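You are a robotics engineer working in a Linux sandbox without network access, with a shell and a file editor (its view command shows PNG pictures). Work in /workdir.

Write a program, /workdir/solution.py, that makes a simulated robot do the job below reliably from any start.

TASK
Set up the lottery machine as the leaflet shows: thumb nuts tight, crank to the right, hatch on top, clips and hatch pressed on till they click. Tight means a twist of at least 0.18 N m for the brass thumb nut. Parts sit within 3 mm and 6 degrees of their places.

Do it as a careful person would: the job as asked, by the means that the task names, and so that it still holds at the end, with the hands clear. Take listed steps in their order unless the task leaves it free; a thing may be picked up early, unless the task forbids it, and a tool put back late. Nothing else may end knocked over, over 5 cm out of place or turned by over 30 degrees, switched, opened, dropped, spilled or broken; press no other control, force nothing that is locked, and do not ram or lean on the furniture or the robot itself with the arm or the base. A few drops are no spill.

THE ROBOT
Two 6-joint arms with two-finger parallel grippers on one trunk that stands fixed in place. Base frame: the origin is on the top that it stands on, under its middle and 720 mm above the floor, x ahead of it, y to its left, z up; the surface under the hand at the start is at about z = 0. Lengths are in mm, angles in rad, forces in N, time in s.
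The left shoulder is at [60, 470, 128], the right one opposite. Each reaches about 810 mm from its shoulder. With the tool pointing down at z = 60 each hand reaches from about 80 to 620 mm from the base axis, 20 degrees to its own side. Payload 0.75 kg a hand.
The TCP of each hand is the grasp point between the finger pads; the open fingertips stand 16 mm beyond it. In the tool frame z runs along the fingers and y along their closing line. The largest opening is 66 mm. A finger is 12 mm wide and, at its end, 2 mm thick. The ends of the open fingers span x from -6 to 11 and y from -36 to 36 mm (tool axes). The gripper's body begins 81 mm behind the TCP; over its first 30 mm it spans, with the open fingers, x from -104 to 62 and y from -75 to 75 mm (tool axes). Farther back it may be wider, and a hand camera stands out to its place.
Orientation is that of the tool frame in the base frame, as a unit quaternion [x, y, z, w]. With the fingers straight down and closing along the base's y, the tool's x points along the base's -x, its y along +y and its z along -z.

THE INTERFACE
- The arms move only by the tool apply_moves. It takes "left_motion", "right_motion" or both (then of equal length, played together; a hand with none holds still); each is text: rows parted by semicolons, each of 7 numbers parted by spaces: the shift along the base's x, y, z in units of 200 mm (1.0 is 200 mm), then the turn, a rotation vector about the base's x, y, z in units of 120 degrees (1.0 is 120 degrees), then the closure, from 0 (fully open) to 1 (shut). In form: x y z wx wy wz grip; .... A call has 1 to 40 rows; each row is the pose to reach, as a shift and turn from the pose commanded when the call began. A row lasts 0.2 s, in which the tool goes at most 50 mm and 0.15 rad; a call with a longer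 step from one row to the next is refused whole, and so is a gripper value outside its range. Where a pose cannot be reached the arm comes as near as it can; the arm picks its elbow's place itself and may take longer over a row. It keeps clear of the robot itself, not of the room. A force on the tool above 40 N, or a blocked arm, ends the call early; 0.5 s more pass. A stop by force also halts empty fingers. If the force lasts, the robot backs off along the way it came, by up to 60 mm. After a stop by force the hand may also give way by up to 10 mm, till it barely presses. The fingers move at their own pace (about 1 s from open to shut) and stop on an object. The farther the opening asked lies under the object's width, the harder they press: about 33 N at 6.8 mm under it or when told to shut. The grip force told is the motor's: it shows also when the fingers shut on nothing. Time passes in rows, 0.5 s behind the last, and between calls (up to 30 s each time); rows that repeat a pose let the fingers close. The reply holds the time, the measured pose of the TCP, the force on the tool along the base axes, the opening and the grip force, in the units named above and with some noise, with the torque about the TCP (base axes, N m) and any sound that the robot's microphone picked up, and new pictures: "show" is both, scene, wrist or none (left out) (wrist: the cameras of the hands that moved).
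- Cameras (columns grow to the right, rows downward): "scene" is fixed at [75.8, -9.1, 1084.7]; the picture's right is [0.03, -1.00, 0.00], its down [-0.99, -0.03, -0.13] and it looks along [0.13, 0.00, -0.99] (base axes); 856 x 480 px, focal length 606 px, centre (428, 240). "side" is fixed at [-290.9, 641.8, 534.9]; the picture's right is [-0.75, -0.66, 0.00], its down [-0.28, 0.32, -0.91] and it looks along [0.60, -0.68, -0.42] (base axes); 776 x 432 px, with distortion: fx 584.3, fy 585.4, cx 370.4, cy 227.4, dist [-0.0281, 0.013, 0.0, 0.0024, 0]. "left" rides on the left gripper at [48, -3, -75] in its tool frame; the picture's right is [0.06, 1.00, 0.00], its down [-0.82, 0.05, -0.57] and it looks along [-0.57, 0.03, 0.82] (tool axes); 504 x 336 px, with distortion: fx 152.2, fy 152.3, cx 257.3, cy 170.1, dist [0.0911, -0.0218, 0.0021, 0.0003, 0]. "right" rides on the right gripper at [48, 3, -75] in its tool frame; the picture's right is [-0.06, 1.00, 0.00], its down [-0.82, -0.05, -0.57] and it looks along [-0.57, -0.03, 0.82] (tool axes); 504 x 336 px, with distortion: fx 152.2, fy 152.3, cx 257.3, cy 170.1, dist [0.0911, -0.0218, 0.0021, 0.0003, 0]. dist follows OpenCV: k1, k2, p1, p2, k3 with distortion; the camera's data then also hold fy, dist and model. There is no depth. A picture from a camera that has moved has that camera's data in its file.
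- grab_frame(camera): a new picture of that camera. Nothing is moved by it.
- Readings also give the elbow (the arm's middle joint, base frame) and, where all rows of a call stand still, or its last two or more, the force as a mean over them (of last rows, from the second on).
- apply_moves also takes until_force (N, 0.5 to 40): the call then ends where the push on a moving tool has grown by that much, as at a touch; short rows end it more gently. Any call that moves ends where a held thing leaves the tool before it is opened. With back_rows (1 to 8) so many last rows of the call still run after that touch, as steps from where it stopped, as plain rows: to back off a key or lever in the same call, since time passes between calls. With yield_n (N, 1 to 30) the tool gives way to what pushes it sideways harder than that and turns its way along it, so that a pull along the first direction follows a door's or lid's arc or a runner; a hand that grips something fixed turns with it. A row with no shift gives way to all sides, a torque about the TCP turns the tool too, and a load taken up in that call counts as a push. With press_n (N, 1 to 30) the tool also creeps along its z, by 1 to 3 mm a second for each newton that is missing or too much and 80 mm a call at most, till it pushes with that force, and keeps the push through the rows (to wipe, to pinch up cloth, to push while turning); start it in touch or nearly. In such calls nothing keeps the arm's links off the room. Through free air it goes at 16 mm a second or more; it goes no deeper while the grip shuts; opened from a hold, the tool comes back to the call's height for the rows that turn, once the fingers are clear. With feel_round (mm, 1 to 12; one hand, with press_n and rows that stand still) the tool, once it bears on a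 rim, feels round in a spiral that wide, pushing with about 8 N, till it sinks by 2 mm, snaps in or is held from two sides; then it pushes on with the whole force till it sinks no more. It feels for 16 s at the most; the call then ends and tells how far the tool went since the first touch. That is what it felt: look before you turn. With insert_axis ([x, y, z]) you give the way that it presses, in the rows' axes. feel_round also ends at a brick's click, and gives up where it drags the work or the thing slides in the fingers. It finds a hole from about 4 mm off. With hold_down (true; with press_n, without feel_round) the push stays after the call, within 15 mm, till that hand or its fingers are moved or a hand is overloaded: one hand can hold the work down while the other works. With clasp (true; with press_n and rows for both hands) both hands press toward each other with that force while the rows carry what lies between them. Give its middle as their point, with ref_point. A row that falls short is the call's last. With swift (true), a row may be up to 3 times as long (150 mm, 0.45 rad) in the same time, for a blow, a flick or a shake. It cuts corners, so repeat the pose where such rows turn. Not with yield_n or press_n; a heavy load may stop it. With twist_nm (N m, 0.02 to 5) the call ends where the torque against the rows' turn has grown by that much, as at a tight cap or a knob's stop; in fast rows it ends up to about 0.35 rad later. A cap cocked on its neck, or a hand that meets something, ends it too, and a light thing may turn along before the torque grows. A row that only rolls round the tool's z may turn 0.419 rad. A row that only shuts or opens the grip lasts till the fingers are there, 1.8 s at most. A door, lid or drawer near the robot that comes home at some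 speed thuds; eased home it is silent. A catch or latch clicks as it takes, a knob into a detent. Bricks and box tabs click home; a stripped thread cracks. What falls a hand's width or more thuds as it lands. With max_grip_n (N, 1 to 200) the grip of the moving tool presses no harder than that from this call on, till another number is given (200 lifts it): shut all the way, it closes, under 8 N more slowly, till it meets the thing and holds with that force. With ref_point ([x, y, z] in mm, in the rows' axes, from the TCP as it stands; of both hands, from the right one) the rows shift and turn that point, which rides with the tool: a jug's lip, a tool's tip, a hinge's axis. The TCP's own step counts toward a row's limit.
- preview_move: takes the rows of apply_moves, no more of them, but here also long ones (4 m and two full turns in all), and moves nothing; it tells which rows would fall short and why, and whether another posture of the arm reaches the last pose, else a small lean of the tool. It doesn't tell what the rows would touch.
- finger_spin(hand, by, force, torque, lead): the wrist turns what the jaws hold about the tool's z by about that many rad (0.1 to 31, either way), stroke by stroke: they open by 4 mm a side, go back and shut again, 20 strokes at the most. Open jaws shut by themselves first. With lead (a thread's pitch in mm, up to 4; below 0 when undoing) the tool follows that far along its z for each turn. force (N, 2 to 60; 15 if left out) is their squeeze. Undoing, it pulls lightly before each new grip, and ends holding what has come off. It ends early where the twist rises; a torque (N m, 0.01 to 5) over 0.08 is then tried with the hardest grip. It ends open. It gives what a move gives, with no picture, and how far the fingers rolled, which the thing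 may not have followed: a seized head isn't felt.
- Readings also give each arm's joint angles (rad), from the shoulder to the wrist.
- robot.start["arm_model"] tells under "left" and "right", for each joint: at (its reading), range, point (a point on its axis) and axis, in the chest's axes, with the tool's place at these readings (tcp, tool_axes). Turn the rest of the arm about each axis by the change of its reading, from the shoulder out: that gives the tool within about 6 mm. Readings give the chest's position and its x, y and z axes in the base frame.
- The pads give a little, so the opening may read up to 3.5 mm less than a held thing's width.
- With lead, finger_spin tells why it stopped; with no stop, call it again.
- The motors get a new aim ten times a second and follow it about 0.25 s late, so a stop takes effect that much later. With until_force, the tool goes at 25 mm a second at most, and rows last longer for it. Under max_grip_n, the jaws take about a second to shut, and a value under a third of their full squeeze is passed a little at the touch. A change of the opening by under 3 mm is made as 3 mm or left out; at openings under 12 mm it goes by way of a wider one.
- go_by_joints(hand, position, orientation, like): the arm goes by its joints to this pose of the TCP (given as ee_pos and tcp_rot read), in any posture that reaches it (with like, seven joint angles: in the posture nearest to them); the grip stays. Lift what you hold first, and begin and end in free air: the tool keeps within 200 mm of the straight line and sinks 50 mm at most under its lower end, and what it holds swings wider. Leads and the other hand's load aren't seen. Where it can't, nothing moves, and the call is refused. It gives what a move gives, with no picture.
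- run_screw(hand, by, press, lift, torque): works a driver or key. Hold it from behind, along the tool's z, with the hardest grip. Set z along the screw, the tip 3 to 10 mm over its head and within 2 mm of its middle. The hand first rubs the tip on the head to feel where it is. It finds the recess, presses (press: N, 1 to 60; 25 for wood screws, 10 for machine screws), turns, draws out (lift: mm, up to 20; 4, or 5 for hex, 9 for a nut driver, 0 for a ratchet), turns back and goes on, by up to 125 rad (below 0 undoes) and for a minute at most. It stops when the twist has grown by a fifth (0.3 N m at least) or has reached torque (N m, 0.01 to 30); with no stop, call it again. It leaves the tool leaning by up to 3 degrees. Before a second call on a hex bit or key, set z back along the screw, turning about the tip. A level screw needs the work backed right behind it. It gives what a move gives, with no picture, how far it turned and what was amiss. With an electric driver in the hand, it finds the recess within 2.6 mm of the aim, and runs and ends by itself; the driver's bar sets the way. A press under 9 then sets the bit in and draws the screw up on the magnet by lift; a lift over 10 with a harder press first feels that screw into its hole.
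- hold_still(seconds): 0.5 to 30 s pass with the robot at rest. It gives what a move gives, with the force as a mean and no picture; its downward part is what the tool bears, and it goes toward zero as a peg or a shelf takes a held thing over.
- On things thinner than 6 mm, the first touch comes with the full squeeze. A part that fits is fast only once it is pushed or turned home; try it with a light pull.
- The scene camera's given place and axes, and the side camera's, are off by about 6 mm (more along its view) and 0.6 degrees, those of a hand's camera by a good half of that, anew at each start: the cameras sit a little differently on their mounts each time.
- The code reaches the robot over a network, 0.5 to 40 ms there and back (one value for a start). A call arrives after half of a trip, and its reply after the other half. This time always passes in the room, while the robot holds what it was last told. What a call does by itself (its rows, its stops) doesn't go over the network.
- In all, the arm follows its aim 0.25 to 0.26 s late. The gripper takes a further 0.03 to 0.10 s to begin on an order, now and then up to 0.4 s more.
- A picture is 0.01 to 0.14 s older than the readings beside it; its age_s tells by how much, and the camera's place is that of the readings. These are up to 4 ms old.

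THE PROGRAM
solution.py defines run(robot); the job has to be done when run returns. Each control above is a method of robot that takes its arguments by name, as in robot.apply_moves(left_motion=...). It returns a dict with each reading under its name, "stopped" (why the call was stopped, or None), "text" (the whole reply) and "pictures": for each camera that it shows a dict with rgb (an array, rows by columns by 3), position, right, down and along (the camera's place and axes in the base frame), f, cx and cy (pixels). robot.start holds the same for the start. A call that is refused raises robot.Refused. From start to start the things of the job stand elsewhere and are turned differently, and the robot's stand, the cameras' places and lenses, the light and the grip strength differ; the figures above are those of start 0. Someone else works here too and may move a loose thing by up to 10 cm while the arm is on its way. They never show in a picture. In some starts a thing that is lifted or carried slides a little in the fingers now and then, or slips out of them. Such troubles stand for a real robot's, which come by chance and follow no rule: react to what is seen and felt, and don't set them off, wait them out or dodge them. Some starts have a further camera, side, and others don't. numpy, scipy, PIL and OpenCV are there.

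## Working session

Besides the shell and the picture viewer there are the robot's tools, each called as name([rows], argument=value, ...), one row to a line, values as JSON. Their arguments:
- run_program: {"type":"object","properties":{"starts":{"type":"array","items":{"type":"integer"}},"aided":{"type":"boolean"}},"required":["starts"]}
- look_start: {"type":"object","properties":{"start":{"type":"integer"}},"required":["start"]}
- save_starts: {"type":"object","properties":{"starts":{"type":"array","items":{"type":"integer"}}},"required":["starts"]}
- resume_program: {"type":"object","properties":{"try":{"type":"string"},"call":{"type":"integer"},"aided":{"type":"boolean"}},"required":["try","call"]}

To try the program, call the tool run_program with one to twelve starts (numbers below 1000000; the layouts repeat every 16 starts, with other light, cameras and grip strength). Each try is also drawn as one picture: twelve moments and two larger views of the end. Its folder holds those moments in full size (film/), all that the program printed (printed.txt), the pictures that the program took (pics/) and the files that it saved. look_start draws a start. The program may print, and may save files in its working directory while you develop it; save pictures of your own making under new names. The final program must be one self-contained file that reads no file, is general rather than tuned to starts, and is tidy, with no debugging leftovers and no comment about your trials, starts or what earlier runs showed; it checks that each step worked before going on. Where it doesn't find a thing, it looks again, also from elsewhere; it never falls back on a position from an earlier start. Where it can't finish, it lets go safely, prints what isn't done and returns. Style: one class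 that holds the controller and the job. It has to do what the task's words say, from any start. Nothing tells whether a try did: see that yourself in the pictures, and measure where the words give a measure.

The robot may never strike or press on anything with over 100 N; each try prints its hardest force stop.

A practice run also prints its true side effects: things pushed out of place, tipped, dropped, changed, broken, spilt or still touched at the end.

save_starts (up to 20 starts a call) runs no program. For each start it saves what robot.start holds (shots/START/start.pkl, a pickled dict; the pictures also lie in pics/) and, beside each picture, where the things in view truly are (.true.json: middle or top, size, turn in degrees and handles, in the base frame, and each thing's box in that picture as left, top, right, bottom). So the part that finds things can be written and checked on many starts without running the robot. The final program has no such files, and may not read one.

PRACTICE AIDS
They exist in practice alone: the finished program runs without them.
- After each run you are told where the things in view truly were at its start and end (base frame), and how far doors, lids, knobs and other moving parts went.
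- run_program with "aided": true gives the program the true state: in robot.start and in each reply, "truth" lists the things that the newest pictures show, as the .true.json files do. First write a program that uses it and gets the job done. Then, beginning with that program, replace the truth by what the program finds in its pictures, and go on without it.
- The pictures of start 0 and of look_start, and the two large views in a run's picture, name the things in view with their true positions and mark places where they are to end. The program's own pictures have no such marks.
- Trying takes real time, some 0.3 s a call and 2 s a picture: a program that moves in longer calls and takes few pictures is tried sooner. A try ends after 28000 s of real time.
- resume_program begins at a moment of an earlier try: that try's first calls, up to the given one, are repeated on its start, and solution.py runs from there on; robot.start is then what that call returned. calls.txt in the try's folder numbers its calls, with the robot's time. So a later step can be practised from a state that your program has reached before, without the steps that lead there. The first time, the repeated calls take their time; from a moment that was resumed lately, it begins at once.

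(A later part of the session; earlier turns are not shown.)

```bash
cd /workdir; ls; wc -l src/*.py dev/*.py; cat mk; ls runs
```

```text
dev
mk
pics
runs
shots
solution.py
src
start0
tmp
   228 src/a_geo.py
   160 src/b_shapes.py
   131 src/c_vision.py
    54 src/d_arm.py
    58 src/e_kit.py
   230 src/f_motion.py
   140 src/g_sight.py
   101 src/h_plan.py
   123 src/i_steps.py
    68 src/z_dev.py
   196 dev/a_geo.py
    79 dev/bundle.py
   163 dev/c_vision.py
     6 dev/crop.py
     8 dev/dump.py
    17 dev/e1.py
    28 dev/e2.py
    26 dev/e3.py
    21 dev/e4.py
    30 dev/e5.py
    22 dev/e6.py
    11 dev/f1.py
    26 dev/f2.py
    41 dev/f3.py
    22 dev/fake.py
    21 dev/k1.py
    19 dev/k2.py
    30 dev/k3.py
    17 dev/mont.py
    19 dev/p1.py
    18 dev/p2.py
    16 dev/p3.py
     4 dev/r.py
    43 dev/reg.py
    96 dev/shapes1.py
    19 dev/show.py
    17 dev/t3.py
    11 dev/t4.py
    51 dev/tools.py
    18 dev/x1.py
    18 dev/x2.py
    38 dev/x3.py
    96 dev/xlib.py
  2540 total
#!/bin/bash
# dev build: ./mk dev/x1.py
cd /workdir; cat src/[a-y]_*.py src/z_dev.py "$@" > solution.py; python3 -c "import solution" 
002_start7
003_start11
004_start7
005_start12
006_start0
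007_start0
007_start1
008_start0
008_start1
008_start2
008_start3
008_start4
008_start5
009_start0
009_start6
010_start0
011_start0
011_start1
012_start0
012_start7
013_start0
014_start0
015_start0
016_start0
017_start0
018_start0
019_start0
020_start0
021_start0
```

```bash
cd /workdir; cat src/a_geo.py src/b_shapes.py src/c_vision.py
```

```text
from functools import lru_cache
from types import SimpleNamespace

import cv2
import numpy as np
from scipy.optimize import least_squares
from scipy.spatial import ConvexHull
from scipy.spatial.transform import Rotation


# ---------------------------------------------------------------- poses (4 x 4, mm, degrees)
def pose(p=(0, 0, 0), R=None):
    T = np.eye(4)
    T[:3, 3] = p
    if R is not None:
        T[:3, :3] = R
    return T


def shift(x=0., y=0., z=0.):
    return pose((x, y, z))


def turn(axis, degrees):
    c, s = np.cos(np.radians(degrees)), np.sin(np.radians(degrees))
    i, j = dict(x=(1, 2), y=(2, 0), z=(0, 1))[axis]
    T = np.eye(4)
    T[i, i], T[i, j], T[j, i], T[j, j] = c, -s, s, c
    return T


def flat(x, y, z, yaw):
    return shift(x, y, z) @ turn('z', yaw)


def inv(T):
    return pose(-T[:3, :3].T @ T[:3, 3], T[:3, :3].T)


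def put(T, P):
    return np.asarray(P) @ T[:3, :3].T + T[:3, 3]


def screw(v):
    """The pose for a shift and a rotation vector (rad)."""
    return pose(v[:3], cv2.Rodrigues(np.array(v[3:], float))[0])


def rotvec(T):
    return Rotation.from_matrix(T[:3, :3]).as_rotvec()


def unscrew(T):
    return np.r_[T[:3, 3], rotvec(T)]


def yaw_of(T):
    return np.degrees(np.arctan2(T[1, 0] - T[0, 1], T[0, 0] + T[1, 1]))


def tilt_of(T):
    return np.degrees(np.arccos(np.clip(T[2, 2], -1, 1)))


def wrap(a, period=360.):
    return (a + period / 2) % period - period / 2


def norm(v):
    return np.linalg.norm(v, axis=-1)


def unit(v):
    return v / np.maximum(norm(v), 1e-9)[..., None]


def spread(*s):
    """Standard deviations of a pose, given in mm and degrees."""
    return np.r_[s[:3], np.radians(s[3:])]


# ---------------------------------------------------------------- shapes
# A shape is a set of convex solids, which hide and collide, and of edge samples to look for in pictures.
HERE = np.eye(4)
ON_EDGE = pose(R=[[0, 0, 1], [1, 0, 0], [0, 1, 0]])     # outlines in (y, z), depth along x


def rect(x0, x1, y0, y1):
    return [(x0, y0), (x1, y0), (x1, y1), (x0, y1)]


def ngon(r, n, phase=0.):
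    a = phase + np.arange(n) * 2 * np.pi / n
    return np.c_[r * np.cos(a), r * np.sin(a)]


def new_shape(step=3., halo=-.35):
    """Edges are sampled every step mm; the solids hide what passes within halo mm of them."""
    return SimpleNamespace(step=step, halo=halo, edges=[], flanks=[], solids=[])


def add_solid(s, outline, z0, z1, T=HERE):
    s.solids.append(put(T, [(*p, z) for p in outline for z in (z0, z1)]))


def add_edge(s, a, b, n1, n2, r=0., T=HERE, count=None):
    """An edge between faces with the normals n1 and n2, rounded by r."""
    a, b = put(T, a), put(T, b)
    n1, n2 = (T[:3, :3] @ unit(np.asarray(n, float)) for n in (n1, n2))
    count = count or max(1, int(norm(b - a) / s.step + .513))
    for t in (np.arange(count) + .5) / count:
        s.edges.append([*(a + (b - a) * t), *unit(b - a), *n1, *n2, r])


def add_prism(s, outline, z0, z1, r=0., T=HERE, solid=True, ends=(1, 1)):
    """The outline runs anticlockwise round the matter."""
    P = np.asarray(outline, float)
    Q = np.roll(P, -1, 0)
    N = unit(np.c_[Q[:, 1] - P[:, 1], P[:, 0] - Q[:, 0], np.zeros(len(P))])
    for i in range(len(P)):
        for z, up, wanted in ((z0, -1, ends[0]), (z1, 1, ends[1])):
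            if wanted:
                add_edge(s, (*P[i], z), (*Q[i], z), N[i], (0, 0, up), r * (wanted == 1), T)
        if N[i] @ N[i - 1] < .9:
            add_edge(s, (*P[i], z0), (*P[i], z1), N[i], N[i - 1], r, T)
    if solid:
        add_solid(s, P, z0, z1, T)


def add_circle(s, radius, z, n1, n2, r=0., T=HERE):
    """n1 and n2 are the two faces' normals as (outward, upward)."""
    for c, d in ngon(1, max(10, int(2 * np.pi * radius / s.step + .5))):
        p, t = np.array([radius * c, radius * d, z]), np.array([-d, c, 0])
        add_edge(s, p - t, p + t, *[(n[0] * c, n[0] * d, n[1]) for n in (n1, n2)], r, T, 1)


def add_cone(s, r0, z0, r1, z1, r=0., T=HERE, ends=(1, 1)):
    for radius, z, up, wanted in ((r0, z0, -1, ends[0]), (r1, z1, 1, ends[1])):
        if wanted:
            add_circle(s, radius, z, (z1 - z0, r0 - r1), (0, up), r, T)
    s.flanks.append((r0, z0, r1, z1, T, max(1, int((z1 - z0) / s.step + .513))))
    s.solids.append(put(T, [(*p, z) for radius, z in ((r0, z0), (r1, z1)) for p in ngon(radius, 12)]))


def add_walls(s, w, d, t, z0, z1, r=0., T=HERE):
    """A rectangular fence, w and d its outer half sizes and t its thickness."""
    add_prism(s, rect(-w, w, -d, d), z0, z1, r, T, False, (2, 1))
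    add_prism(s, rect(t - w, w - t, t - d, d - t)[::-1], z0, z1, 0, T, False)
    for wall in (rect(-w, w, -d, t - d), rect(-w, w, d - t, d), rect(-w, t - w, -d, d), rect(w - t, w, -d, d)):
        add_solid(s, wall, z0, z1, T)


def finish(s):
    hulls = [ConvexHull(points) for points in s.solids]
    planes = [h.equations[np.unique(h.equations.round(4), axis=0, return_index=True)[1]] for h in hulls]
    s.planes, s.starts = np.vstack(planes), np.cumsum([0] + [len(p) for p in planes[:-1]])
    s.edges, s.corners = np.array(s.edges), np.vstack(s.solids)
    s.low, s.high = s.corners.min(0), s.corners.max(0)
    s.middle, s.radius = (s.low + s.high) / 2, norm(s.high - s.low) / 2
    skin = [s.corners]
    for h in hulls:
        for i, k in zip(*np.nonzero(np.einsum('ij,ikj->ik', h.equations[:, :3], h.equations[h.neighbors, :3]) < .8)):
            a, b = h.points[np.delete(h.simplices[i], k)]
            skin.append(np.linspace(a, b, int(norm(b - a) / 8) + 2))
    skin = np.vstack(skin)
    s.skin = skin[np.unique((skin / 3).round(), axis=0, return_index=True)[1]]
    return s


def merge(pieces):
    """One shape from (shape, pose) pairs."""
    s = new_shape()
    for piece, T in pieces:
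        e = piece.edges
        s.edges += list(np.c_[put(T, e[:, :3]), (e[:, 3:12].reshape(-1, 3) @ T[:3, :3].T).reshape(-1, 9), e[:, 12]])
        s.flanks += [(*flank[:4], T @ flank[4], flank[5]) for flank in piece.flanks]
        s.solids += [put(T, solid) for solid in piece.solids]
    return finish(s)


def hides(s, P, eye):
    """Which of the points lie behind the shape, as seen from the eye (all in the shape's frame)."""
    at_eye = s.planes[:, :3] @ eye + s.planes[:, 3] - s.halo
    rate = (P - eye) @ s.planes[:, :3].T
    t = -at_eye / np.where(np.abs(rate) < 1e-9, 1e-9, rate)
    enter = np.maximum.reduceat(np.where(rate <= -1e-9, t, 0), s.starts, 1)
    leave = np.minimum.reduceat(np.where(rate > -1e-9, t, 1), s.starts, 1)
    return (np.maximum(enter, 0) < np.minimum(leave, 1)).any(1)


def gap_to(s, P):
    """Distance of points (in the shape's frame) from the shape; a little short near its corners."""
    return np.maximum.reduceat(P @ s.planes[:, :3].T + s.planes[:, 3], s.starts, 1).min(1)


def gap_between(a, A, b, B, limit):
    """The room between the shape a at the pose A and b at B, or the limit where that is less."""
    T = inv(B) @ A
    if norm(put(T, a.middle) - b.middle) < a.radius + b.radius + limit:
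        for s, P in ((b, put(T, a.skin)), (a, put(inv(T), b.skin))):
            reach = max(limit, 0)
            P = P[((P > s.low - reach) & (P < s.high + reach)).all(1)]
            if len(P):
                limit = min(limit, gap_to(s, P).min())
    return limit


def edges_from(s, eye):
    """The shape's edge samples for this eye: place, direction, whether they face it, and place before rounding."""
    sharp, D, n1, n2, r = np.split(s.edges, [3, 6, 9, 12], 1)
    ray = unit(eye - sharp)
    f1, f2 = (n1 * ray).sum(1), (n2 * ray).sum(1)
    mid = unit(n1 + n2)
    out = unit(np.cross(D, ray))
    out *= np.sign((out * mid).sum(1, keepdims=True))
    outline = ((f1 > .03) != (f2 > .03))[:, None]
    P = sharp - r * mid / (mid * n1).sum(1, keepdims=True) + r * np.where(outline, out, mid)
    P, D, facing = [P], [D], [np.maximum(f1, f2) > .03]
    for r0, z0, r1, z1, T, count in s.flanks:
        e = put(inv(T), eye)
        c = (r0 + (r1 - r0) * (e[2] - z0) / (z1 - z0)) / max(np.hypot(e[0], e[1]), 1e-6)
        t = ((np.arange(count) + .5) / count)[:, None]
        for a in np.arctan2(e[1], e[0]) + np.array([-1, 1]) * np.arccos(np.clip(c, -1, 1)):
            low, high = (put(T, (radius * np.cos(a), radius * np.sin(a), z)) for radius, z in ((r0, z0), (r1, z1)))
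            P.append(low + (high - low) * t)
            D.append(np.tile(unit(high - low), (count, 1)))
            facing.append(np.full(count, abs(c) < .98))
    return np.vstack(P), np.vstack(D), np.concatenate(facing), np.vstack([sharp] + P[1:])


# ---------------------------------------------------------------- the kit's parts (z up from the foot, mm)
TOP = 22.                                                   # the plinth's upper face


def box_shape(w, d, h, r=0.):
    s = new_shape(8)
    add_prism(s, rect(-w, w, -d, d), 0, h, r)
    return finish(s)


def plinth_shape():
    s = new_shape(5)
    add_prism(s, rect(-120, 120, -95, 95), 1.4, TOP, 2)
    s.step = 2.5
    for x in (-86, 86):
        add_cone(s, 2.6, TOP, 2.6, TOP + 20, T=shift(x, 40), ends=(0, 1))
        for y in (12, 68):
            add_cone(s, 3.2, TOP, 1.9, TOP + 7, T=shift(x, y), ends=(0, 1))
    add_walls(s, 11.4, 8.4, 2.8, TOP, TOP + 24, T=shift(-90, -54))
    s.step = 4
    add_walls(s, 47.7, 30.8, 3.5, TOP, TOP + 6.7, T=shift(0, -58))
    for radius, out in ((24.7, -1), (28.1, 1)):
        add_circle(s, radius, TOP + 7, (out, 0), (0, 1), T=shift(86, -54))
    return finish(s)


def upright_shape():
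    s = new_shape(3)
    half = [(38, 0), (38, 7.8), (17.7, 100), (17.7, 125), (6.2, 125), (6.2, 107)]
    add_prism(s, half + [(-y, z) for y, z in half[::-1]], -35, -21.2, T=ON_EDGE, solid=False)
    s.edges = [e for e in s.edges if e[0] < -21.3 or e[2] > 7.8]
    for piece in (half[:3] + [(-y, z) for y, z in half[:3]], rect(-17.7, 17.7, 95, 107),
                  rect(6.2, 17.7, 100, 125), rect(-17.7, -6.2, 100, 125)):
        add_solid(s, piece, -35, -21.2, ON_EDGE)
    n = len(s.edges)
    add_prism(s, rect(-21.2, 35, -40, 40), 0, 7.8)
    s.edges[n:] = [e for e in s.edges[n:] if e[0] > -21.1]
    add_edge(s, (-21.2, -40, 7.8), (-21.2, 40, 7.8), (0, 0, 1), (1, 0, 0))
    for y in (-28, 0, 28):
        add_circle(s, 3.3, 7.8, (0, 1), (0, 1), T=shift(18, y))
    return finish(s)


def drum_shape():
    s = new_shape(4)
    axis = shift(z=70) @ ON_EDGE
    add_prism(s, ngon(70 / np.cos(np.pi / 8), 8, np.pi / 8), -26, 26, .8, axis)
    s.step = 2.5
    add_circle(s, 16, 140, (0, 1), (0, 1))
    add_cone(s, 4.9, -52, 4.9, 64, T=axis)
    add_cone(s, 11, -31, 11, 31, T=axis)
    add_prism(s, rect(-6, 6, -47.5, 6), 60.8, 64, T=axis)
    add_cone(s, 6.9, 64, 6.9, 93.5, 1, shift(z=-41.6) @ axis)
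    return finish(s)


def dish_shape():
    s = new_shape(3)
    add_prism(s, rect(-43, 43, -26, 26), 0, 22, 3, solid=False)
    add_prism(s, rect(-39.4, 39.4, -22.4, 22.4)[::-1], 21.9, 22, solid=False, ends=(0, 1))
    add_solid(s, rect(-43, 43, -26, 26), 0, 4)
    for side in (-1, 1):
        add_solid(s, rect(-43, 43, side * 22.4, side * 26), 0, 22)
        add_solid(s, rect(side * 39.4, side * 43, -26, 26), 0, 22)
    return finish(s)


def sign_shape():
    s = new_shape(3)
    add_prism(s, rect(-30, 30, -4, 4), 100.3, 140, .4)
    add_prism(s, rect(-6.8, 6.8, -3.9, 3.9), 0, 100.3, ends=(1, 0))
    return finish(s)


def nut_shape():
    s = new_shape(2)
    add_cone(s, 13.2, 6.2, 13.2, 17)
    add_cone(s, 7, 0, 7, 6.2, ends=(1, 0))
    add_circle(s, 2.9, 17, (0, 1), (0, 1))
    return finish(s)


def clip_shape():
    s = new_shape(2)
    add_prism(s, rect(-9, 9, -22.5, 22.5), 6.3, 19.1, 2.3)
    for y in (-22.4, 18.8):
        add_prism(s, rect(-8.8, 8.8, y, y + 3.6), 0, 6.3, .3)
    add_prism(s, rect(-6.8, 6.8, -4.8, 4.8), .8, 6.3, ends=(1, 0))
    return finish(s)


def hatch_shape():
    s = new_shape(2.5)
    add_cone(s, 14, 0, 14, 7.3, ends=(1, 0))
    add_cone(s, 21, 7.3, 21, 11.2, 1)
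    add_cone(s, 6.8, 12, 6.8, 20.6, ends=(1, 0))
    add_cone(s, 8.8, 20.6, 8.8, 28, 2)
    return finish(s)


def bell_shape():
    s = new_shape(3)
    profile = [(24, 0), (24, 1.6), (17.3, 15), (12.6, 34), (6.9, 39.5), (7.15, 79), (8.8, 87.2), (5, 94)]
    for a, b in zip(profile, profile[1:]):
        add_cone(s, *a, *b, ends=(a[1] == 0, b[1] == 94))
    return finish(s)


def leaflet_shape():
    s = new_shape(10)
    add_prism(s, [(-96, 0), (96, 0), (0, 265)], -210, 210, T=ON_EDGE)
    return finish(s)


# ---------------------------------------------------------------- the robot's own shapes
OPEN = 66.                                                  # the widest opening
PAD = np.array([3., 0., 10.])                               # where the fingers bear, in the tool's frame
DOWN = turn('y', 180)
FINGER_EDGES = (((-1.8, .2, 13.1), (-21.7, 5.7, -41)), ((9.1, 1.1, 15), (16.1, 18.2, -21.6)),
                ((1, .1, 15.5), (6.8, .3, 16.3)))


@lru_cache(None)
def hand_shape(width, with_camera=True):
    s = new_shape(4, halo=1.2)
    for side in (-1, 1):
        T = np.diag([1., side, 1, 1]) @ shift(y=width / 2)
        tip = [(-1.2, 0, 15.4), (-1.2, 1.5, 15.4), (8.8, 0, 16.6), (8.8, 1.5, 16.6)]
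        s.solids.append(put(T, tip + [(-27, 7, -55), (-27, 26, -55), (19.5, 5, -39), (19.5, 26, -39)]))
        add_solid(s, ngon(10.8, 8), 6.5, 26, T @ shift(16.5, 0, -50) @ turn('x', -90))
        add_solid(s, rect(-26, 22, 7, 26), -81, -52, T)
    add_solid(s, rect(-23, 23, -75, 75), -102, -81)
    if with_camera:
        add_solid(s, rect(42, 62, -14, 14), -95, -65)
        add_solid(s, rect(-104, -58, -26, 26), -152, -104)
        add_solid(s, rect(-60, 50, -32, 32), -150, -102)
        add_solid(s, rect(-30, 30, -32, 32), -225, -150)
    return finish(s)


@lru_cache(None)
def finger_outline(width):
    s = new_shape(4)
    for side in (-1, 1):
        for a, b in FINGER_EDGES:
            add_edge(s, a, b, (1, 0, -1), (1, 0, -1.01), T=np.diag([1., side, 1, 1]) @ shift(y=width / 2))
    add_solid(s, rect(-23, 23, -75, 75), -102, -81)
    return finish(s)


def column_shape(*stages):
    s = new_shape()
    for radius, z0, z1 in stages:
        add_solid(s, ngon(radius, 8), z0, z1)
    return finish(s)


LIMB = column_shape((36, -10, 300))


# ---------------------------------------------------------------- pictures
def new_view(picture):
    """One picture with its camera; T is the camera's pose."""
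    U, _, V = np.linalg.svd(np.c_[picture['right'], picture['down'], picture['along']])
    rgb = np.ascontiguousarray(picture['rgb'])
    return SimpleNamespace(
        rgb=rgb, tone=cv2.GaussianBlur(rgb.astype(np.float32), (0, 0), .6), size=np.array(rgb.shape[1::-1]),
        f=np.array([picture['f'], picture.get('fy', picture['f'])]), c=np.array([picture['cx'], picture['cy']]) - .45,
        dist=np.asarray(picture.get('dist', np.zeros(5)), float), T=pose(picture['position'], U @ V), distances=None)


def project(v, P):
    """Pixels of points given in the camera's frame."""
    q = P[..., :2] / np.maximum(P[..., 2:], 1e-3)
    x, y = q[..., 0], q[..., 1]
    k1, k2, p1, p2, k3 = v.dist
    r2 = np.minimum(x * x + y * y, 4.)
    k = 1 + r2 * (k1 + r2 * (k2 + r2 * k3))
    return np.stack([x * k + 2 * p1 * x * y + p2 * (r2 + 2 * x * x),
                     y * k + p1 * (r2 + 2 * y * y) + 2 * p2 * x * y], -1) * v.f + v.c


def in_sight(v, P, margin=3):
    uv = project(v, P)
    return (P[:, 2] > 5) & (uv > margin).all(1) & (uv < v.size - 1 - margin).all(1)


def sample(image, uv):
    flat_uv = uv.reshape(-1, 2).astype(np.float32)
    grid = np.vstack([flat_uv, np.zeros((-len(flat_uv) % 512 or 512, 2), np.float32)]).reshape(-1, 512, 2)
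    got = cv2.remap(image, grid, None, cv2.INTER_LINEAR, borderMode=cv2.BORDER_REPLICATE)
    return got.reshape(grid.size // 2, -1)[:len(flat_uv)].reshape(*uv.shape[:-1], got.size * 2 // grid.size)


def visible_edges(v, shape, T, others):
    """The edge samples of a shape at T that this view shows past the others (shape, pose), and their lines."""
    C = inv(v.T) @ T
    P, D, keep, sharp = edges_from(shape, inv(C)[:3, 3])
    keep &= in_sight(v, put(C, P))
    for s, B in [(shape, T)] + others:
        if keep.any():
            keep[keep] = ~hides(s, put(inv(B) @ T, sharp[keep]), put(inv(B), v.T[:3, 3]))
    seen = put(C, P[keep])
    uv = project(v, seen)
    J = np.stack([(project(v, seen + .01 * e) - uv) / .01 for e in np.eye(3)], -1)
    along = np.einsum('nij,nj->ni', J, D[keep] @ C[:3, :3].T)
    normal = unit(np.c_[-along[:, 1], along[:, 0]])
    return SimpleNamespace(seen=seen, uv=uv, normal=normal, slope=np.einsum('ni,nij->nj', normal, J),
                           weight=np.minimum(1, norm(along) * 1.2))


def seek(v, uv, normal, reach):
    """How far along each normal the nearest clear edge of the picture lies, and how clear it is."""
    steps = np.arange(-reach - 1.5, reach + 1.51, .5)
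    line = uv[:, None] + steps[None, :, None] * normal[:, None]
    along = np.c_[normal[:, 1], -normal[:, 0]][:, None]
    profile = sum(sample(v.tone, line + k * along) for k in (-1, 0, 1)) / 3
    g = norm(profile[:, 2:] - profile[:, :-2])
    mid, steps = g[:, 1:-1], steps[2:-2]
    clear = mid ** 2 / (mid ** 2 + 12. ** 2) * ((mid >= g[:, :-2]) & (mid > g[:, 2:]))
    i, n = (clear * np.exp(-.5 * (steps / (reach * .6)) ** 2)).argmax(1), np.arange(len(uv))
    a, b, c = g[n, i], g[n, i + 1], g[n, i + 2]
    return steps[i] + .5 * np.clip(.5 * (a - c) / np.minimum(a - 2 * b + c, -1e-6), -1, 1), clear[n, i]


def edge_distances(v):
    """For faint and for strong edges, and for eight directions: each pixel's distance from the nearest edge."""
    if v.distances is None:
        gx, gy = (cv2.Sobel(v.tone, cv2.CV_32F, *d, scale=1 / 8) for d in ((1, 0), (0, 1)))
        xx, yy, xy = (gx * gx).sum(2), (gy * gy).sum(2), (gx * gy).sum(2)
        angle = .5 * np.arctan2(2 * xy, xx - yy)
        size = np.sqrt(.5 * (xx + yy + np.hypot(xx - yy, 2 * xy)))
        grid = np.dstack(np.meshgrid(*[np.arange(n, dtype=np.float32) for n in v.size]))
        step = np.dstack([np.cos(angle), np.sin(angle)])
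        crest = np.all([size >= cv2.remap(size, grid + k * step, None, cv2.INTER_LINEAR) for k in (-1, 1)], 0)
        v.distances = np.array([[cv2.distanceTransform(
            np.uint8(~(crest & (size > least) & (np.abs(wrap(angle - k * np.pi / 8, np.pi)) < .33))), cv2.DIST_L2, 3)
            for k in range(8)] for least in (7, 18)]).clip(0, 50)
    return v.distances


def search(v, lines, pivot, sigma, rng, count=1500, rounds=6):
    """Random search for the change about the pivot that lays the edge samples on the picture's edges."""
    C = inv(v.T) @ pivot
    some = rng.permutation(len(lines.seen))[:200]
    P, normal, weight = put(inv(C), lines.seen[some]), lines.normal[some], lines.weight[some]
    bins = np.round(np.arctan2(normal[:, 1], normal[:, 0]) * 8 / np.pi).astype(int) % 8
    x = rng.normal(size=(count, 6))
    x[0] = 0
    for k in range(rounds):
        change = x * sigma
        moved = P @ Rotation.from_rotvec(change[:, 3:]).as_matrix().transpose(0, 2, 1) + change[:, None, :3]
        at = np.clip(project(v, put(C, moved)).round(), 0, v.size - 1).astype(int)
        width = 4 * .3 ** (k / (rounds - 1))
        near = (1 / (1 + (edge_distances(v)[:, bins, at[..., 1], at[..., 0]] / width) ** 2)).mean(0)
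        best = x[np.argsort(.004 * (x ** 2).sum(1) - near @ weight / weight.sum())[:max(6, 40 >> k)]]
        x = best[rng.integers(len(best), size=count // 2)] + rng.normal(size=(count // 2, 6)) * .4 * .65 ** k
        x[:len(best)] = best
    return best[0] * sigma


def slopes(v, lines, pivot):
    """How each edge sample moves across its line as the body shifts along and turns about the pivot's axes."""
    C = inv(v.T) @ pivot
    g = lines.slope @ C[:3, :3]
    return np.c_[g, np.cross(put(inv(C), lines.seen), g)]


def fit(v, shape, T, others, pivot, sigma, rng=None, reaches=(3, 2, 1.5, 1.5)):
    """Fits a shape, expected at T give or take sigma about the pivot, to the picture's edges.

    With rng, a coarse search goes first. The score is the share of the edges that were met."""
    x, relative = np.zeros(6), inv(pivot) @ T
    if rng is not None:
        lines = visible_edges(v, shape, T, others)
        if len(lines.seen) > 8:
            x = search(v, lines, pivot, sigma, rng)
    for reach in reaches:
        lines = visible_edges(v, shape, pivot @ screw(x) @ relative, others)
        J, (r, clear) = slopes(v, lines, pivot @ pose(x[:3])), seek(v, lines.uv, lines.normal, reach)
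        step = np.zeros(6)
        for scale in np.array([.9, .6, .45, .4, .4]) * reach:
            W = clear * lines.weight / (1 + ((r - J @ step) / scale) ** 2) ** 2 / max(1, reach / 2) ** 2
            H = J.T @ (J * W[:, None])
            step = np.linalg.solve(H + np.diag(sigma ** -2.), J.T @ (W * r) - x / sigma ** 2)
        x = x + step
    met = (clear * lines.weight * np.exp(-.5 * ((r - J @ step) / .6) ** 2)).sum()
    count = lines.weight.sum()
    return SimpleNamespace(T=pivot @ screw(x) @ relative, change=x, H=H, count=count, score=met / (count + 5))
```

```bash
cd /workdir; cat src/d_arm.py src/e_kit.py src/f_motion.py
```

```text
# ---------------------------------------------------------------- an arm's chain
UPPER, FORE, HAND = 305.85, 300., 199.75
LINKS = (('z', 0), ('y', UPPER), ('y', 0), ('z', FORE), ('y', 0), ('z', HAND))
LOWEST, HIGHEST = np.array([[-2.6, -1.4, .35, -2.2, .4, -2.93], [2.6, 1.3, 2.8, 2.2, 2.12, 2.93]])
STIFFNESS = np.array([90, 240, 215, 40, 42, 10.])           # N m for a radian between command and joint
SLACK = np.array([4.5, 4.7, 3.2, 1.2, .6, 3.8]) * 1e-3      # how far friction holds an unloaded joint off its command
LEVER = np.array([500, 500, 400, 200, 200, 110.])           # about how far a radian of each joint moves the hand
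CAMERAS = dict(left=pose((48, -2.86, -74.6), [[.06, -.8166, -.5742], [.9982, .0485, .035], [-.0006, -.5753, .818]]),
               right=pose((48, 2.86, -74.6), [[-.0587, -.8165, -.5744], [.9983, -.0478, -.0341], [.0004, -.5754, .8179]]))


def chain(shoulder, q):
    """The frames of the six joints and, last, of the tool."""
    T, frames = pose(shoulder), []
    for (axis, length), angle in zip(LINKS, np.degrees(q)):
        frames.append(T @ turn(axis, angle))
        T = frames[-1] @ shift(z=length)
    return frames + [T]


def solve(shoulder, T):
    """The joint angles for a pose of the tool, or None where it is too far off."""
    x, y, z = T[:3, 3] - HAND * T[:3, 2] - shoulder
    bend = (x * x + y * y + z * z - UPPER ** 2 - FORE ** 2) / (2 * UPPER * FORE)
    if abs(bend) > 1:
        return None
    waist, elbow = np.arctan2(y, x), np.arccos(bend)
    lean = np.arctan2(np.hypot(x, y), z) - np.arctan2(FORE * np.sin(elbow), UPPER + FORE * bend)
    M = (turn('y', -np.degrees(lean + elbow)) @ turn('z', -np.degrees(waist)) @ T)[:3, :3]
    return np.array([waist, lean, elbow, np.arctan2(M[1, 2], M[0, 2]), np.arccos(np.clip(M[2, 2], -1, 1)),
                     np.arctan2(M[2, 1], -M[2, 0])])


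def jacobian(shoulder, q, point):
    """Shift of a point of the hand (rows 0 to 2) and its turn (3 to 5) for a radian of each joint."""
    frames = chain(shoulder, q)
    axes = np.array([T[:3, 'xyz'.index(axis)] for T, (axis, _) in zip(frames, LINKS)])
    return np.c_[np.cross(axes, point - np.array([T[:3, 3] for T in frames[:6]])), axes].T


def sag(q):
    """How far the arm's weight turns each joint from its command."""
    frames, moment, torques = chain(np.zeros(3), q), np.zeros(3), np.zeros(6)
    for j, weight in ((4, (0, 0, .41)), (3, (0, 0, 0)), (2, (0, 0, 1.72)), (1, (.85, 0, 4.7))):
        moment += np.cross(frames[j][:3, :3] @ weight, (0, 0, -1))
        torques[j] = moment @ frames[j][:3, 'xyz'.index(LINKS[j][0])]
    return torques / STIFFNESS


def between(A, B, t):
    """The pose a share t of the straight way from A to B."""
    return pose(A[:3, 3] + t * (B - A)[:3, 3], (screw(np.r_[0, 0, 0, t * rotvec(B @ inv(A))]) @ A)[:3, :3])


# ---------------------------------------------------------------- what is known of each kind of part
def kind(shape, turns, grips=(), lift=0, key=(0, 0, 0), stop=0.):
    """turns: how many turns about z look alike. grips: point, direction of the closing line and width.

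    lift: how far the part has to rise to come free of its seat. key: the point that meets the seat first.
    stop: how far above its place it comes to rest until it is pressed or turned."""
    return SimpleNamespace(shape=shape, alike=[turn('z', 360 * k / turns) for k in range(turns)], grips=grips,
                           lift=lift, key=np.array(key, float), stop=stop)


KINDS = dict(
    plinth=kind(plinth_shape(), 1),
    upright=kind(upright_shape(), 1, [((-28, 0, 112), yaw, 35.4) for yaw in (0, 180)], 20, (18, 0, 0)),
    nut=kind(nut_shape(), 24, [((0, 0, 12), 0, 26)], 12, stop=7.5),
    dish=kind(dish_shape(), 2, [((0, 0, 16), 0, 52)], 7),
    drum=kind(drum_shape(), 1, [((0, 0, 120), yaw, 52) for yaw in (90, 270)], 18, (0, 0, 70)),
    clip=kind(clip_shape(), 2, [((0, 0, 14), 0, 45)], 6),
    hatch=kind(hatch_shape(), 24, [((0, 0, 22), 0, 17.6)], 7),
    sign=kind(sign_shape(), 1, [((0, 0, 125), yaw, 8) for yaw in (0, 180)], 24),
    bell=kind(bell_shape(), 24, [((0, 0, 68), 0, 14.2)], 7),
    large_board=kind(box_shape(160, 115, 8, 1.5), 2),
    small_board=kind(box_shape(105, 130, 8, 1.5), 2),
    leaflet=kind(leaflet_shape(), 2))

# The leaflet's steps: each part's place in the plinth's frame (x to the right, y to the back).
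STEPS = (('upright', flat(-68, 40, TOP, 180)), ('upright', flat(68, 40, TOP, 0)),
         ('nut', shift(-86, 40, TOP + 8)), ('nut', flat(86, 40, TOP + 8, 180)),
         ('dish', shift(0, -58, TOP)), ('drum', shift(0, 40, TOP + 42)),
         ('clip', flat(-40, 40, TOP + 119, 180)), ('clip', shift(40, 40, TOP + 119)),
         ('hatch', shift(0, 40, TOP + 175)), ('sign', shift(-90, -54, TOP)), ('bell', shift(86, -54, TOP)))

# The axle is not quite round: the drum stays upright only if it leans on the slots' back. The clips have to miss its hubs.
BIAS = dict(drum=shift(0, 1.8, 70) @ turn('x', -1) @ shift(z=-70), clip=shift(.6))

# How far a pose is expected to be off: of a thing that stands, and of one in the hand (about the pads).
STANDING, IN_HAND = spread(3, 3, 1, .3, .3, 1), spread(2.5, .7, 2.5, .7, 3, .7)

BACK = 45.                                                  # from how far back the hand comes up to a grip
SWING = 23.                                                 # how far the hand can roll either way beside an upright
FIXTURES = [(column_shape((52, 0, 700)), HERE)] + [
    (column_shape((112, 0, 25), (68, 25, 170)), shift(60, y)) for y in (-470, 470)]


def grip_pose(point, yaw, tilt):
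    """The tool's pose in the part's frame."""
    return shift(*point) @ turn('z', yaw) @ turn('y', tilt) @ DOWN @ shift(*-PAD)


def as_text(rows):
    return ';'.join(' '.join(f'{x:.6f}' for x in row) for row in rows)


def need(condition, trouble):
    if not condition:
        raise RuntimeError(trouble)
    return condition


class Job:
    """Controls both arms and sets up the machine."""

    def __init__(self, robot):
        self.robot, self.reply = robot, robot.start
        self.rng = np.random.default_rng(1)
        self.things, self.plinth = [], None
        self.arms = [self.new_arm('left', 470), self.new_arm('right', -470)]

    # ------------------------------------------------------------ moving
    def new_arm(self, name, y):
        """The true joints are the read ones plus zero, and turn about base; shoulder is the base as read."""
        U, _, V = np.linalg.svd(CAMERAS[name][:3, :3])
        arm = SimpleNamespace(name=name, side=np.sign(y), shoulder=np.array([60., y, 128]), zero=np.zeros(6),
                              mount=pose(CAMERAS[name][:3, 3], U @ V), width=OPEN, slack=SLACK.copy(),
                              doubt=np.diag(np.r_[np.zeros(6), .4 * SLACK] ** 2), held=None, hold=None, span=0.)
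        v = new_view(self.robot.start['pictures'][name])
        arm.base, arm.lens = arm.shoulder.copy(), SimpleNamespace(size=v.size, f=v.f, c=v.c, dist=v.dist)
        self.guess_command(arm)
        return arm

    def partner(self, arm):
        return self.arms[arm is self.arms[0]]

    def read(self, arm, what):
        return np.array(self.reply[f'{arm.name}_{what}'], float)

    def read_pose(self, arm):
        return pose(self.read(arm, 'ee_pos'), Rotation.from_quat(self.read(arm, 'tcp_rot')).as_matrix())

    def joints(self, arm):
        T = self.read_pose(arm)
        while (q := solve(arm.shoulder, T)) is None:
            T[:3, 3] -= unit(T[:3, 3] - HAND * T[:3, 2] - arm.shoulder)
        return q + arm.zero

    def tool(self, arm, q=None):
        return chain(arm.base, self.joints(arm) if q is None else q)[-1]

    def reach(self, arm, T, spare=0.):
        """The true joint angles for this pose of the tool, or None."""
        q = solve(arm.base, T)
        if q is not None and (q - arm.zero > LOWEST + spare).all() and (q - arm.zero < HIGHEST - spare).all():
            return q

    def send(self, arm, commands, **options):
        """Plays commanded joint angles as rows, cut to the allowed size. Tells whether all of them were played."""
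        poses = [arm.command]
        for q in commands:
            A, B = poses[-1], chain(arm.shoulder, q - arm.zero)[-1]
            n = int(max(norm((B - A)[:3, 3]) / 48, norm(rotvec(B @ inv(A))) / .145)) + 1
            poses += [between(A, B, (k + 1) / n) for k in range(n)]
        poses = poses[1:] or poses
        while poses:
            rows = []
            while len(rows) < min(40, len(poses)) and norm(rotvec(poses[len(rows)] @ inv(arm.command))) < 2.8:
                rows.append((poses[len(rows)], arm.width))
            if not self.play(arm, rows, **options):
                return False
            poses = poses[len(rows):]
        return True

    def row(self, arm, T, width=OPEN):
        return np.r_[(T - arm.command)[:3, 3] / 200, rotvec(T @ inv(arm.command)) / np.radians(120), 1 - width / OPEN]

    def play(self, arm, rows, **options):
        """One call, whose rows are pairs of a commanded pose and an opening."""
        text = as_text([self.row(arm, *row) for row in rows])
        self.reply = self.robot.apply_moves(**{f'{arm.name}_motion': text}, **options)
        arm.command, arm.width = rows[-1]
        if self.reply['stopped'] or 'out of reach' in self.reply['text']:
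            self.guess_command(arm)
            return False
        return True

    def glide(self, arm, path, free=True, **options):
        """Moves through true joint angles, a row each, leading each joint by what its friction takes."""
        start = self.joints(arm)
        ways = np.clip(np.diff([start] + list(path), axis=0) * LEVER / .25, -1, 1)
        far = norm((path[-1] - start) * LEVER)
        self.doubt_command(arm, .2 + .003 * far, .03 + .0005 * far)
        sags = [sag(q) for q in path]
        commands = [q - low + (arm.slack + .28 * np.abs(low)) * way for q, low, way in zip(path, sags, ways)]
        done = self.send(arm, commands + commands[-1:] + [path[-1] - sags[-1]], **options)
        if done and free:
            self.learn(arm, path[-1], ways[-1])
        return done

    def learn(self, arm, q, way):
        """A Kalman step: what a move in free air fell short by tells the true command and the joints' friction."""
        T = self.tool(arm, q)
        J = jacobian(arm.base, q, T[:3, 3])
        to_joints = np.linalg.inv(np.r_[J[:3], T[:3, :3].T @ J[3:]])
        moved = np.abs(way) > .9
        H = np.c_[-to_joints, np.diag(way)][moved]
        noise = (.5 * to_joints[:, :3] @ to_joints[:, :3].T + 4e-6 * np.eye(6))[moved][:, moved]
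        gain = arm.doubt @ H.T @ np.linalg.inv(H @ arm.doubt @ H.T + noise)
        x = gain @ np.clip(q - self.joints(arm), -.04, .04)[moved]
        arm.doubt -= gain @ H @ arm.doubt
        arm.command = pose(x[:3]) @ arm.command @ screw(np.r_[0, 0, 0, x[3:6]])
        arm.slack = np.clip(arm.slack + x[6:], 0, 2.5 * SLACK)

    def doubt_command(self, arm, mm, degrees):
        arm.doubt[:6, :6] += np.diag(spread(*[mm] * 3, *[degrees] * 3) ** 2)

    def guess_command(self, arm):
        q = self.joints(arm)
        arm.command = chain(arm.shoulder, q - sag(q) - arm.zero)[-1]
        self.doubt_command(arm, 5, 1)

    def straight(self, arm, goal, pace=12., **options):
        """Moves the tool straight to a pose, at pace mm a row."""
        start = self.tool(arm)
        n = int(max(norm((goal - start)[:3, 3]), 200 * norm(rotvec(goal @ inv(start)))) / pace) + 1
        path = [solve(arm.base, between(start, goal, (k + 1) / n)) for k in range(n)]
        return all(q is not None for q in path) and self.glide(arm, path, **options)

    def miss(self, arm, goal, points):
        """How far points that ride with the tool are from where the goal would put them."""
        return norm(put(self.tool(arm), points) - put(goal, points)).max()

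    def settle(self, arm, goal, points=(PAD,), within=.6, tries=4):
        for _ in range(tries):
            if self.miss(arm, goal, points) < within:
                return True
            self.straight(arm, goal)
        return self.miss(arm, goal, points) < within

    def set_fingers(self, arm, width, **options):
        arm.width = float(np.clip(width, 0, OPEN))
        self.send(arm, [], **options)
        return self.read(arm, 'grip_width')

    # ------------------------------------------------------------ keeping clear
    def obstacles(self, *but):
        return [(t.shape, t.T) for t in self.things
                if t.T is not None and not any(t is other for other in but + tuple(arm.held for arm in self.arms))]

    def links(self, arm, q, width):
        frames = chain(arm.base, q)
        return [(hand_shape(round(float(width))), frames[6]), (LIMB, frames[3])]

    def surroundings(self, arm, *but):
        other = self.partner(arm)
        return self.obstacles(*but) + FIXTURES + self.links(other, self.joints(other), OPEN)

    def room(self, movers, others, limit):
        """The least room that the movers have to the table and the others, or the limit where that is less."""
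        for shape, T in movers:
            limit = min(limit, (shape.corners @ T[2, :3]).min() + T[2, 3])
            for other in others:
                limit = gap_between(shape, T, *other, limit)
        return limit

    def movers(self, arm, q):
        links = self.links(arm, q, arm.width if arm.held is None else self.read(arm, 'grip_width'))
        return links + ([(arm.held.shape, links[0][1] @ arm.hold)] if arm.held else [])

    def way_out(self, arm, q, others, margin):
        """The shortest straight way from a tight spot into free air, in steps of 10 mm; only q where there is none."""
        T, room = self.tool(arm, q), self.room(self.movers(arm, q), others, margin)
        directions = [(0, 0, 1), -T[:3, 2]] + [unit(self.plinth.T[:3, :3] @ (*d, up)) for up in (2, 1, .2) for d in ngon(1, 8)]
        ways = [(np.array(d), [q], room) for d in directions]
        while room < margin and ways and len(ways[0][1]) < 15:
            d, way, before = ways.pop(0)
            step = self.reach(arm, pose(10 * len(way) * d) @ T, .02)
            now = -np.inf if step is None else self.room(self.movers(arm, step), others, margin)
            if now >= margin:
                return way + [step]
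            if now > min(before, 12) - 1:
                ways.append((d, way + [step], max(before, now)))
        return [q]

    def route(self, arm, start, goal, others, margin):
        """Corners of a free way in joint space, found by growing a tree from each end."""
        ends = [(q, min(margin, self.room(self.movers(arm, q), others, margin) - 1.5)) for q in (start, goal)]

        def free(q):
            need = min([margin] + [room + .12 * max(0, norm((q - end) * LEVER) - 6) for end, room in ends])
            return self.room(self.movers(arm, q), others, need) >= need

        def clear(a, b):
            steps = np.linspace(a, b, int(norm((b - a) * LEVER) / 18) + 3)[1:]
            return all(free(steps[k]) for k in np.argsort([f'{k:08b}'[::-1] for k in range(len(steps))]))

        trees = [[[start]], [[goal]]]
        way = [start, goal] if clear(start, goal) else None
        for k in range(600):
            if way:
                break
            mine, theirs = trees[k % 2], trees[1 - k % 2]
            branch = mine[self.rng.integers(len(mine))]
            q = branch[-1] + self.rng.normal(size=6) * self.rng.uniform(10, 70) / LEVER
            q[1] -= self.rng.uniform(0, .3)
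            q = np.clip(q, LOWEST + .05 + arm.zero, HIGHEST - .05 + arm.zero)
            if clear(branch[-1], q):
                mine.append(branch + [q])
                for other in sorted(theirs, key=lambda b: self.tool(arm, b[-1])[2, 3])[-2:] + theirs[:1]:
                    if not way and clear(q, other[-1]):
                        way = (mine[-1] + other[::-1])[::1 - 2 * (k % 2)]
        k = 0
        while way and k < len(way) - 2:
            if clear(way[k], way[k + 2]):
                del way[k + 1]
            else:
                k += 1
        return way

    def travel(self, arm, goal, margin=22., pace=36.):
        """Goes to true joint angles round whatever is in the way, easing off at each corner."""
        others = self.surroundings(arm)
        for margin in (margin, margin / 2):
            path, approach = (self.way_out(arm, q, others, margin * .7) for q in (self.joints(arm), goal))
            way = self.route(arm, path[-1], approach[-1], others, margin)
            if way:
                break
        else:
            return False
        for a, b in zip(way, way[1:]):
            length = max(norm((b - a) * LEVER), 300 * norm(b[3:] - a[3:]))
            n = int(length / pace) + 3
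            speed = np.minimum(np.minimum(np.arange(1, n + 1), np.arange(n, 0, -1)) / 2.5, 1)
            path += list(a + np.outer(np.cumsum(speed) / speed.sum(), b - a))
        return self.glide(arm, path[1:] + approach[-2::-1])

    def park(self, arm):
        goal = self.reach(arm, shift(330, arm.side * 470, 300) @ DOWN)
        return norm((goal - self.joints(arm)) * LEVER) < 40 or self.travel(arm, goal)
```

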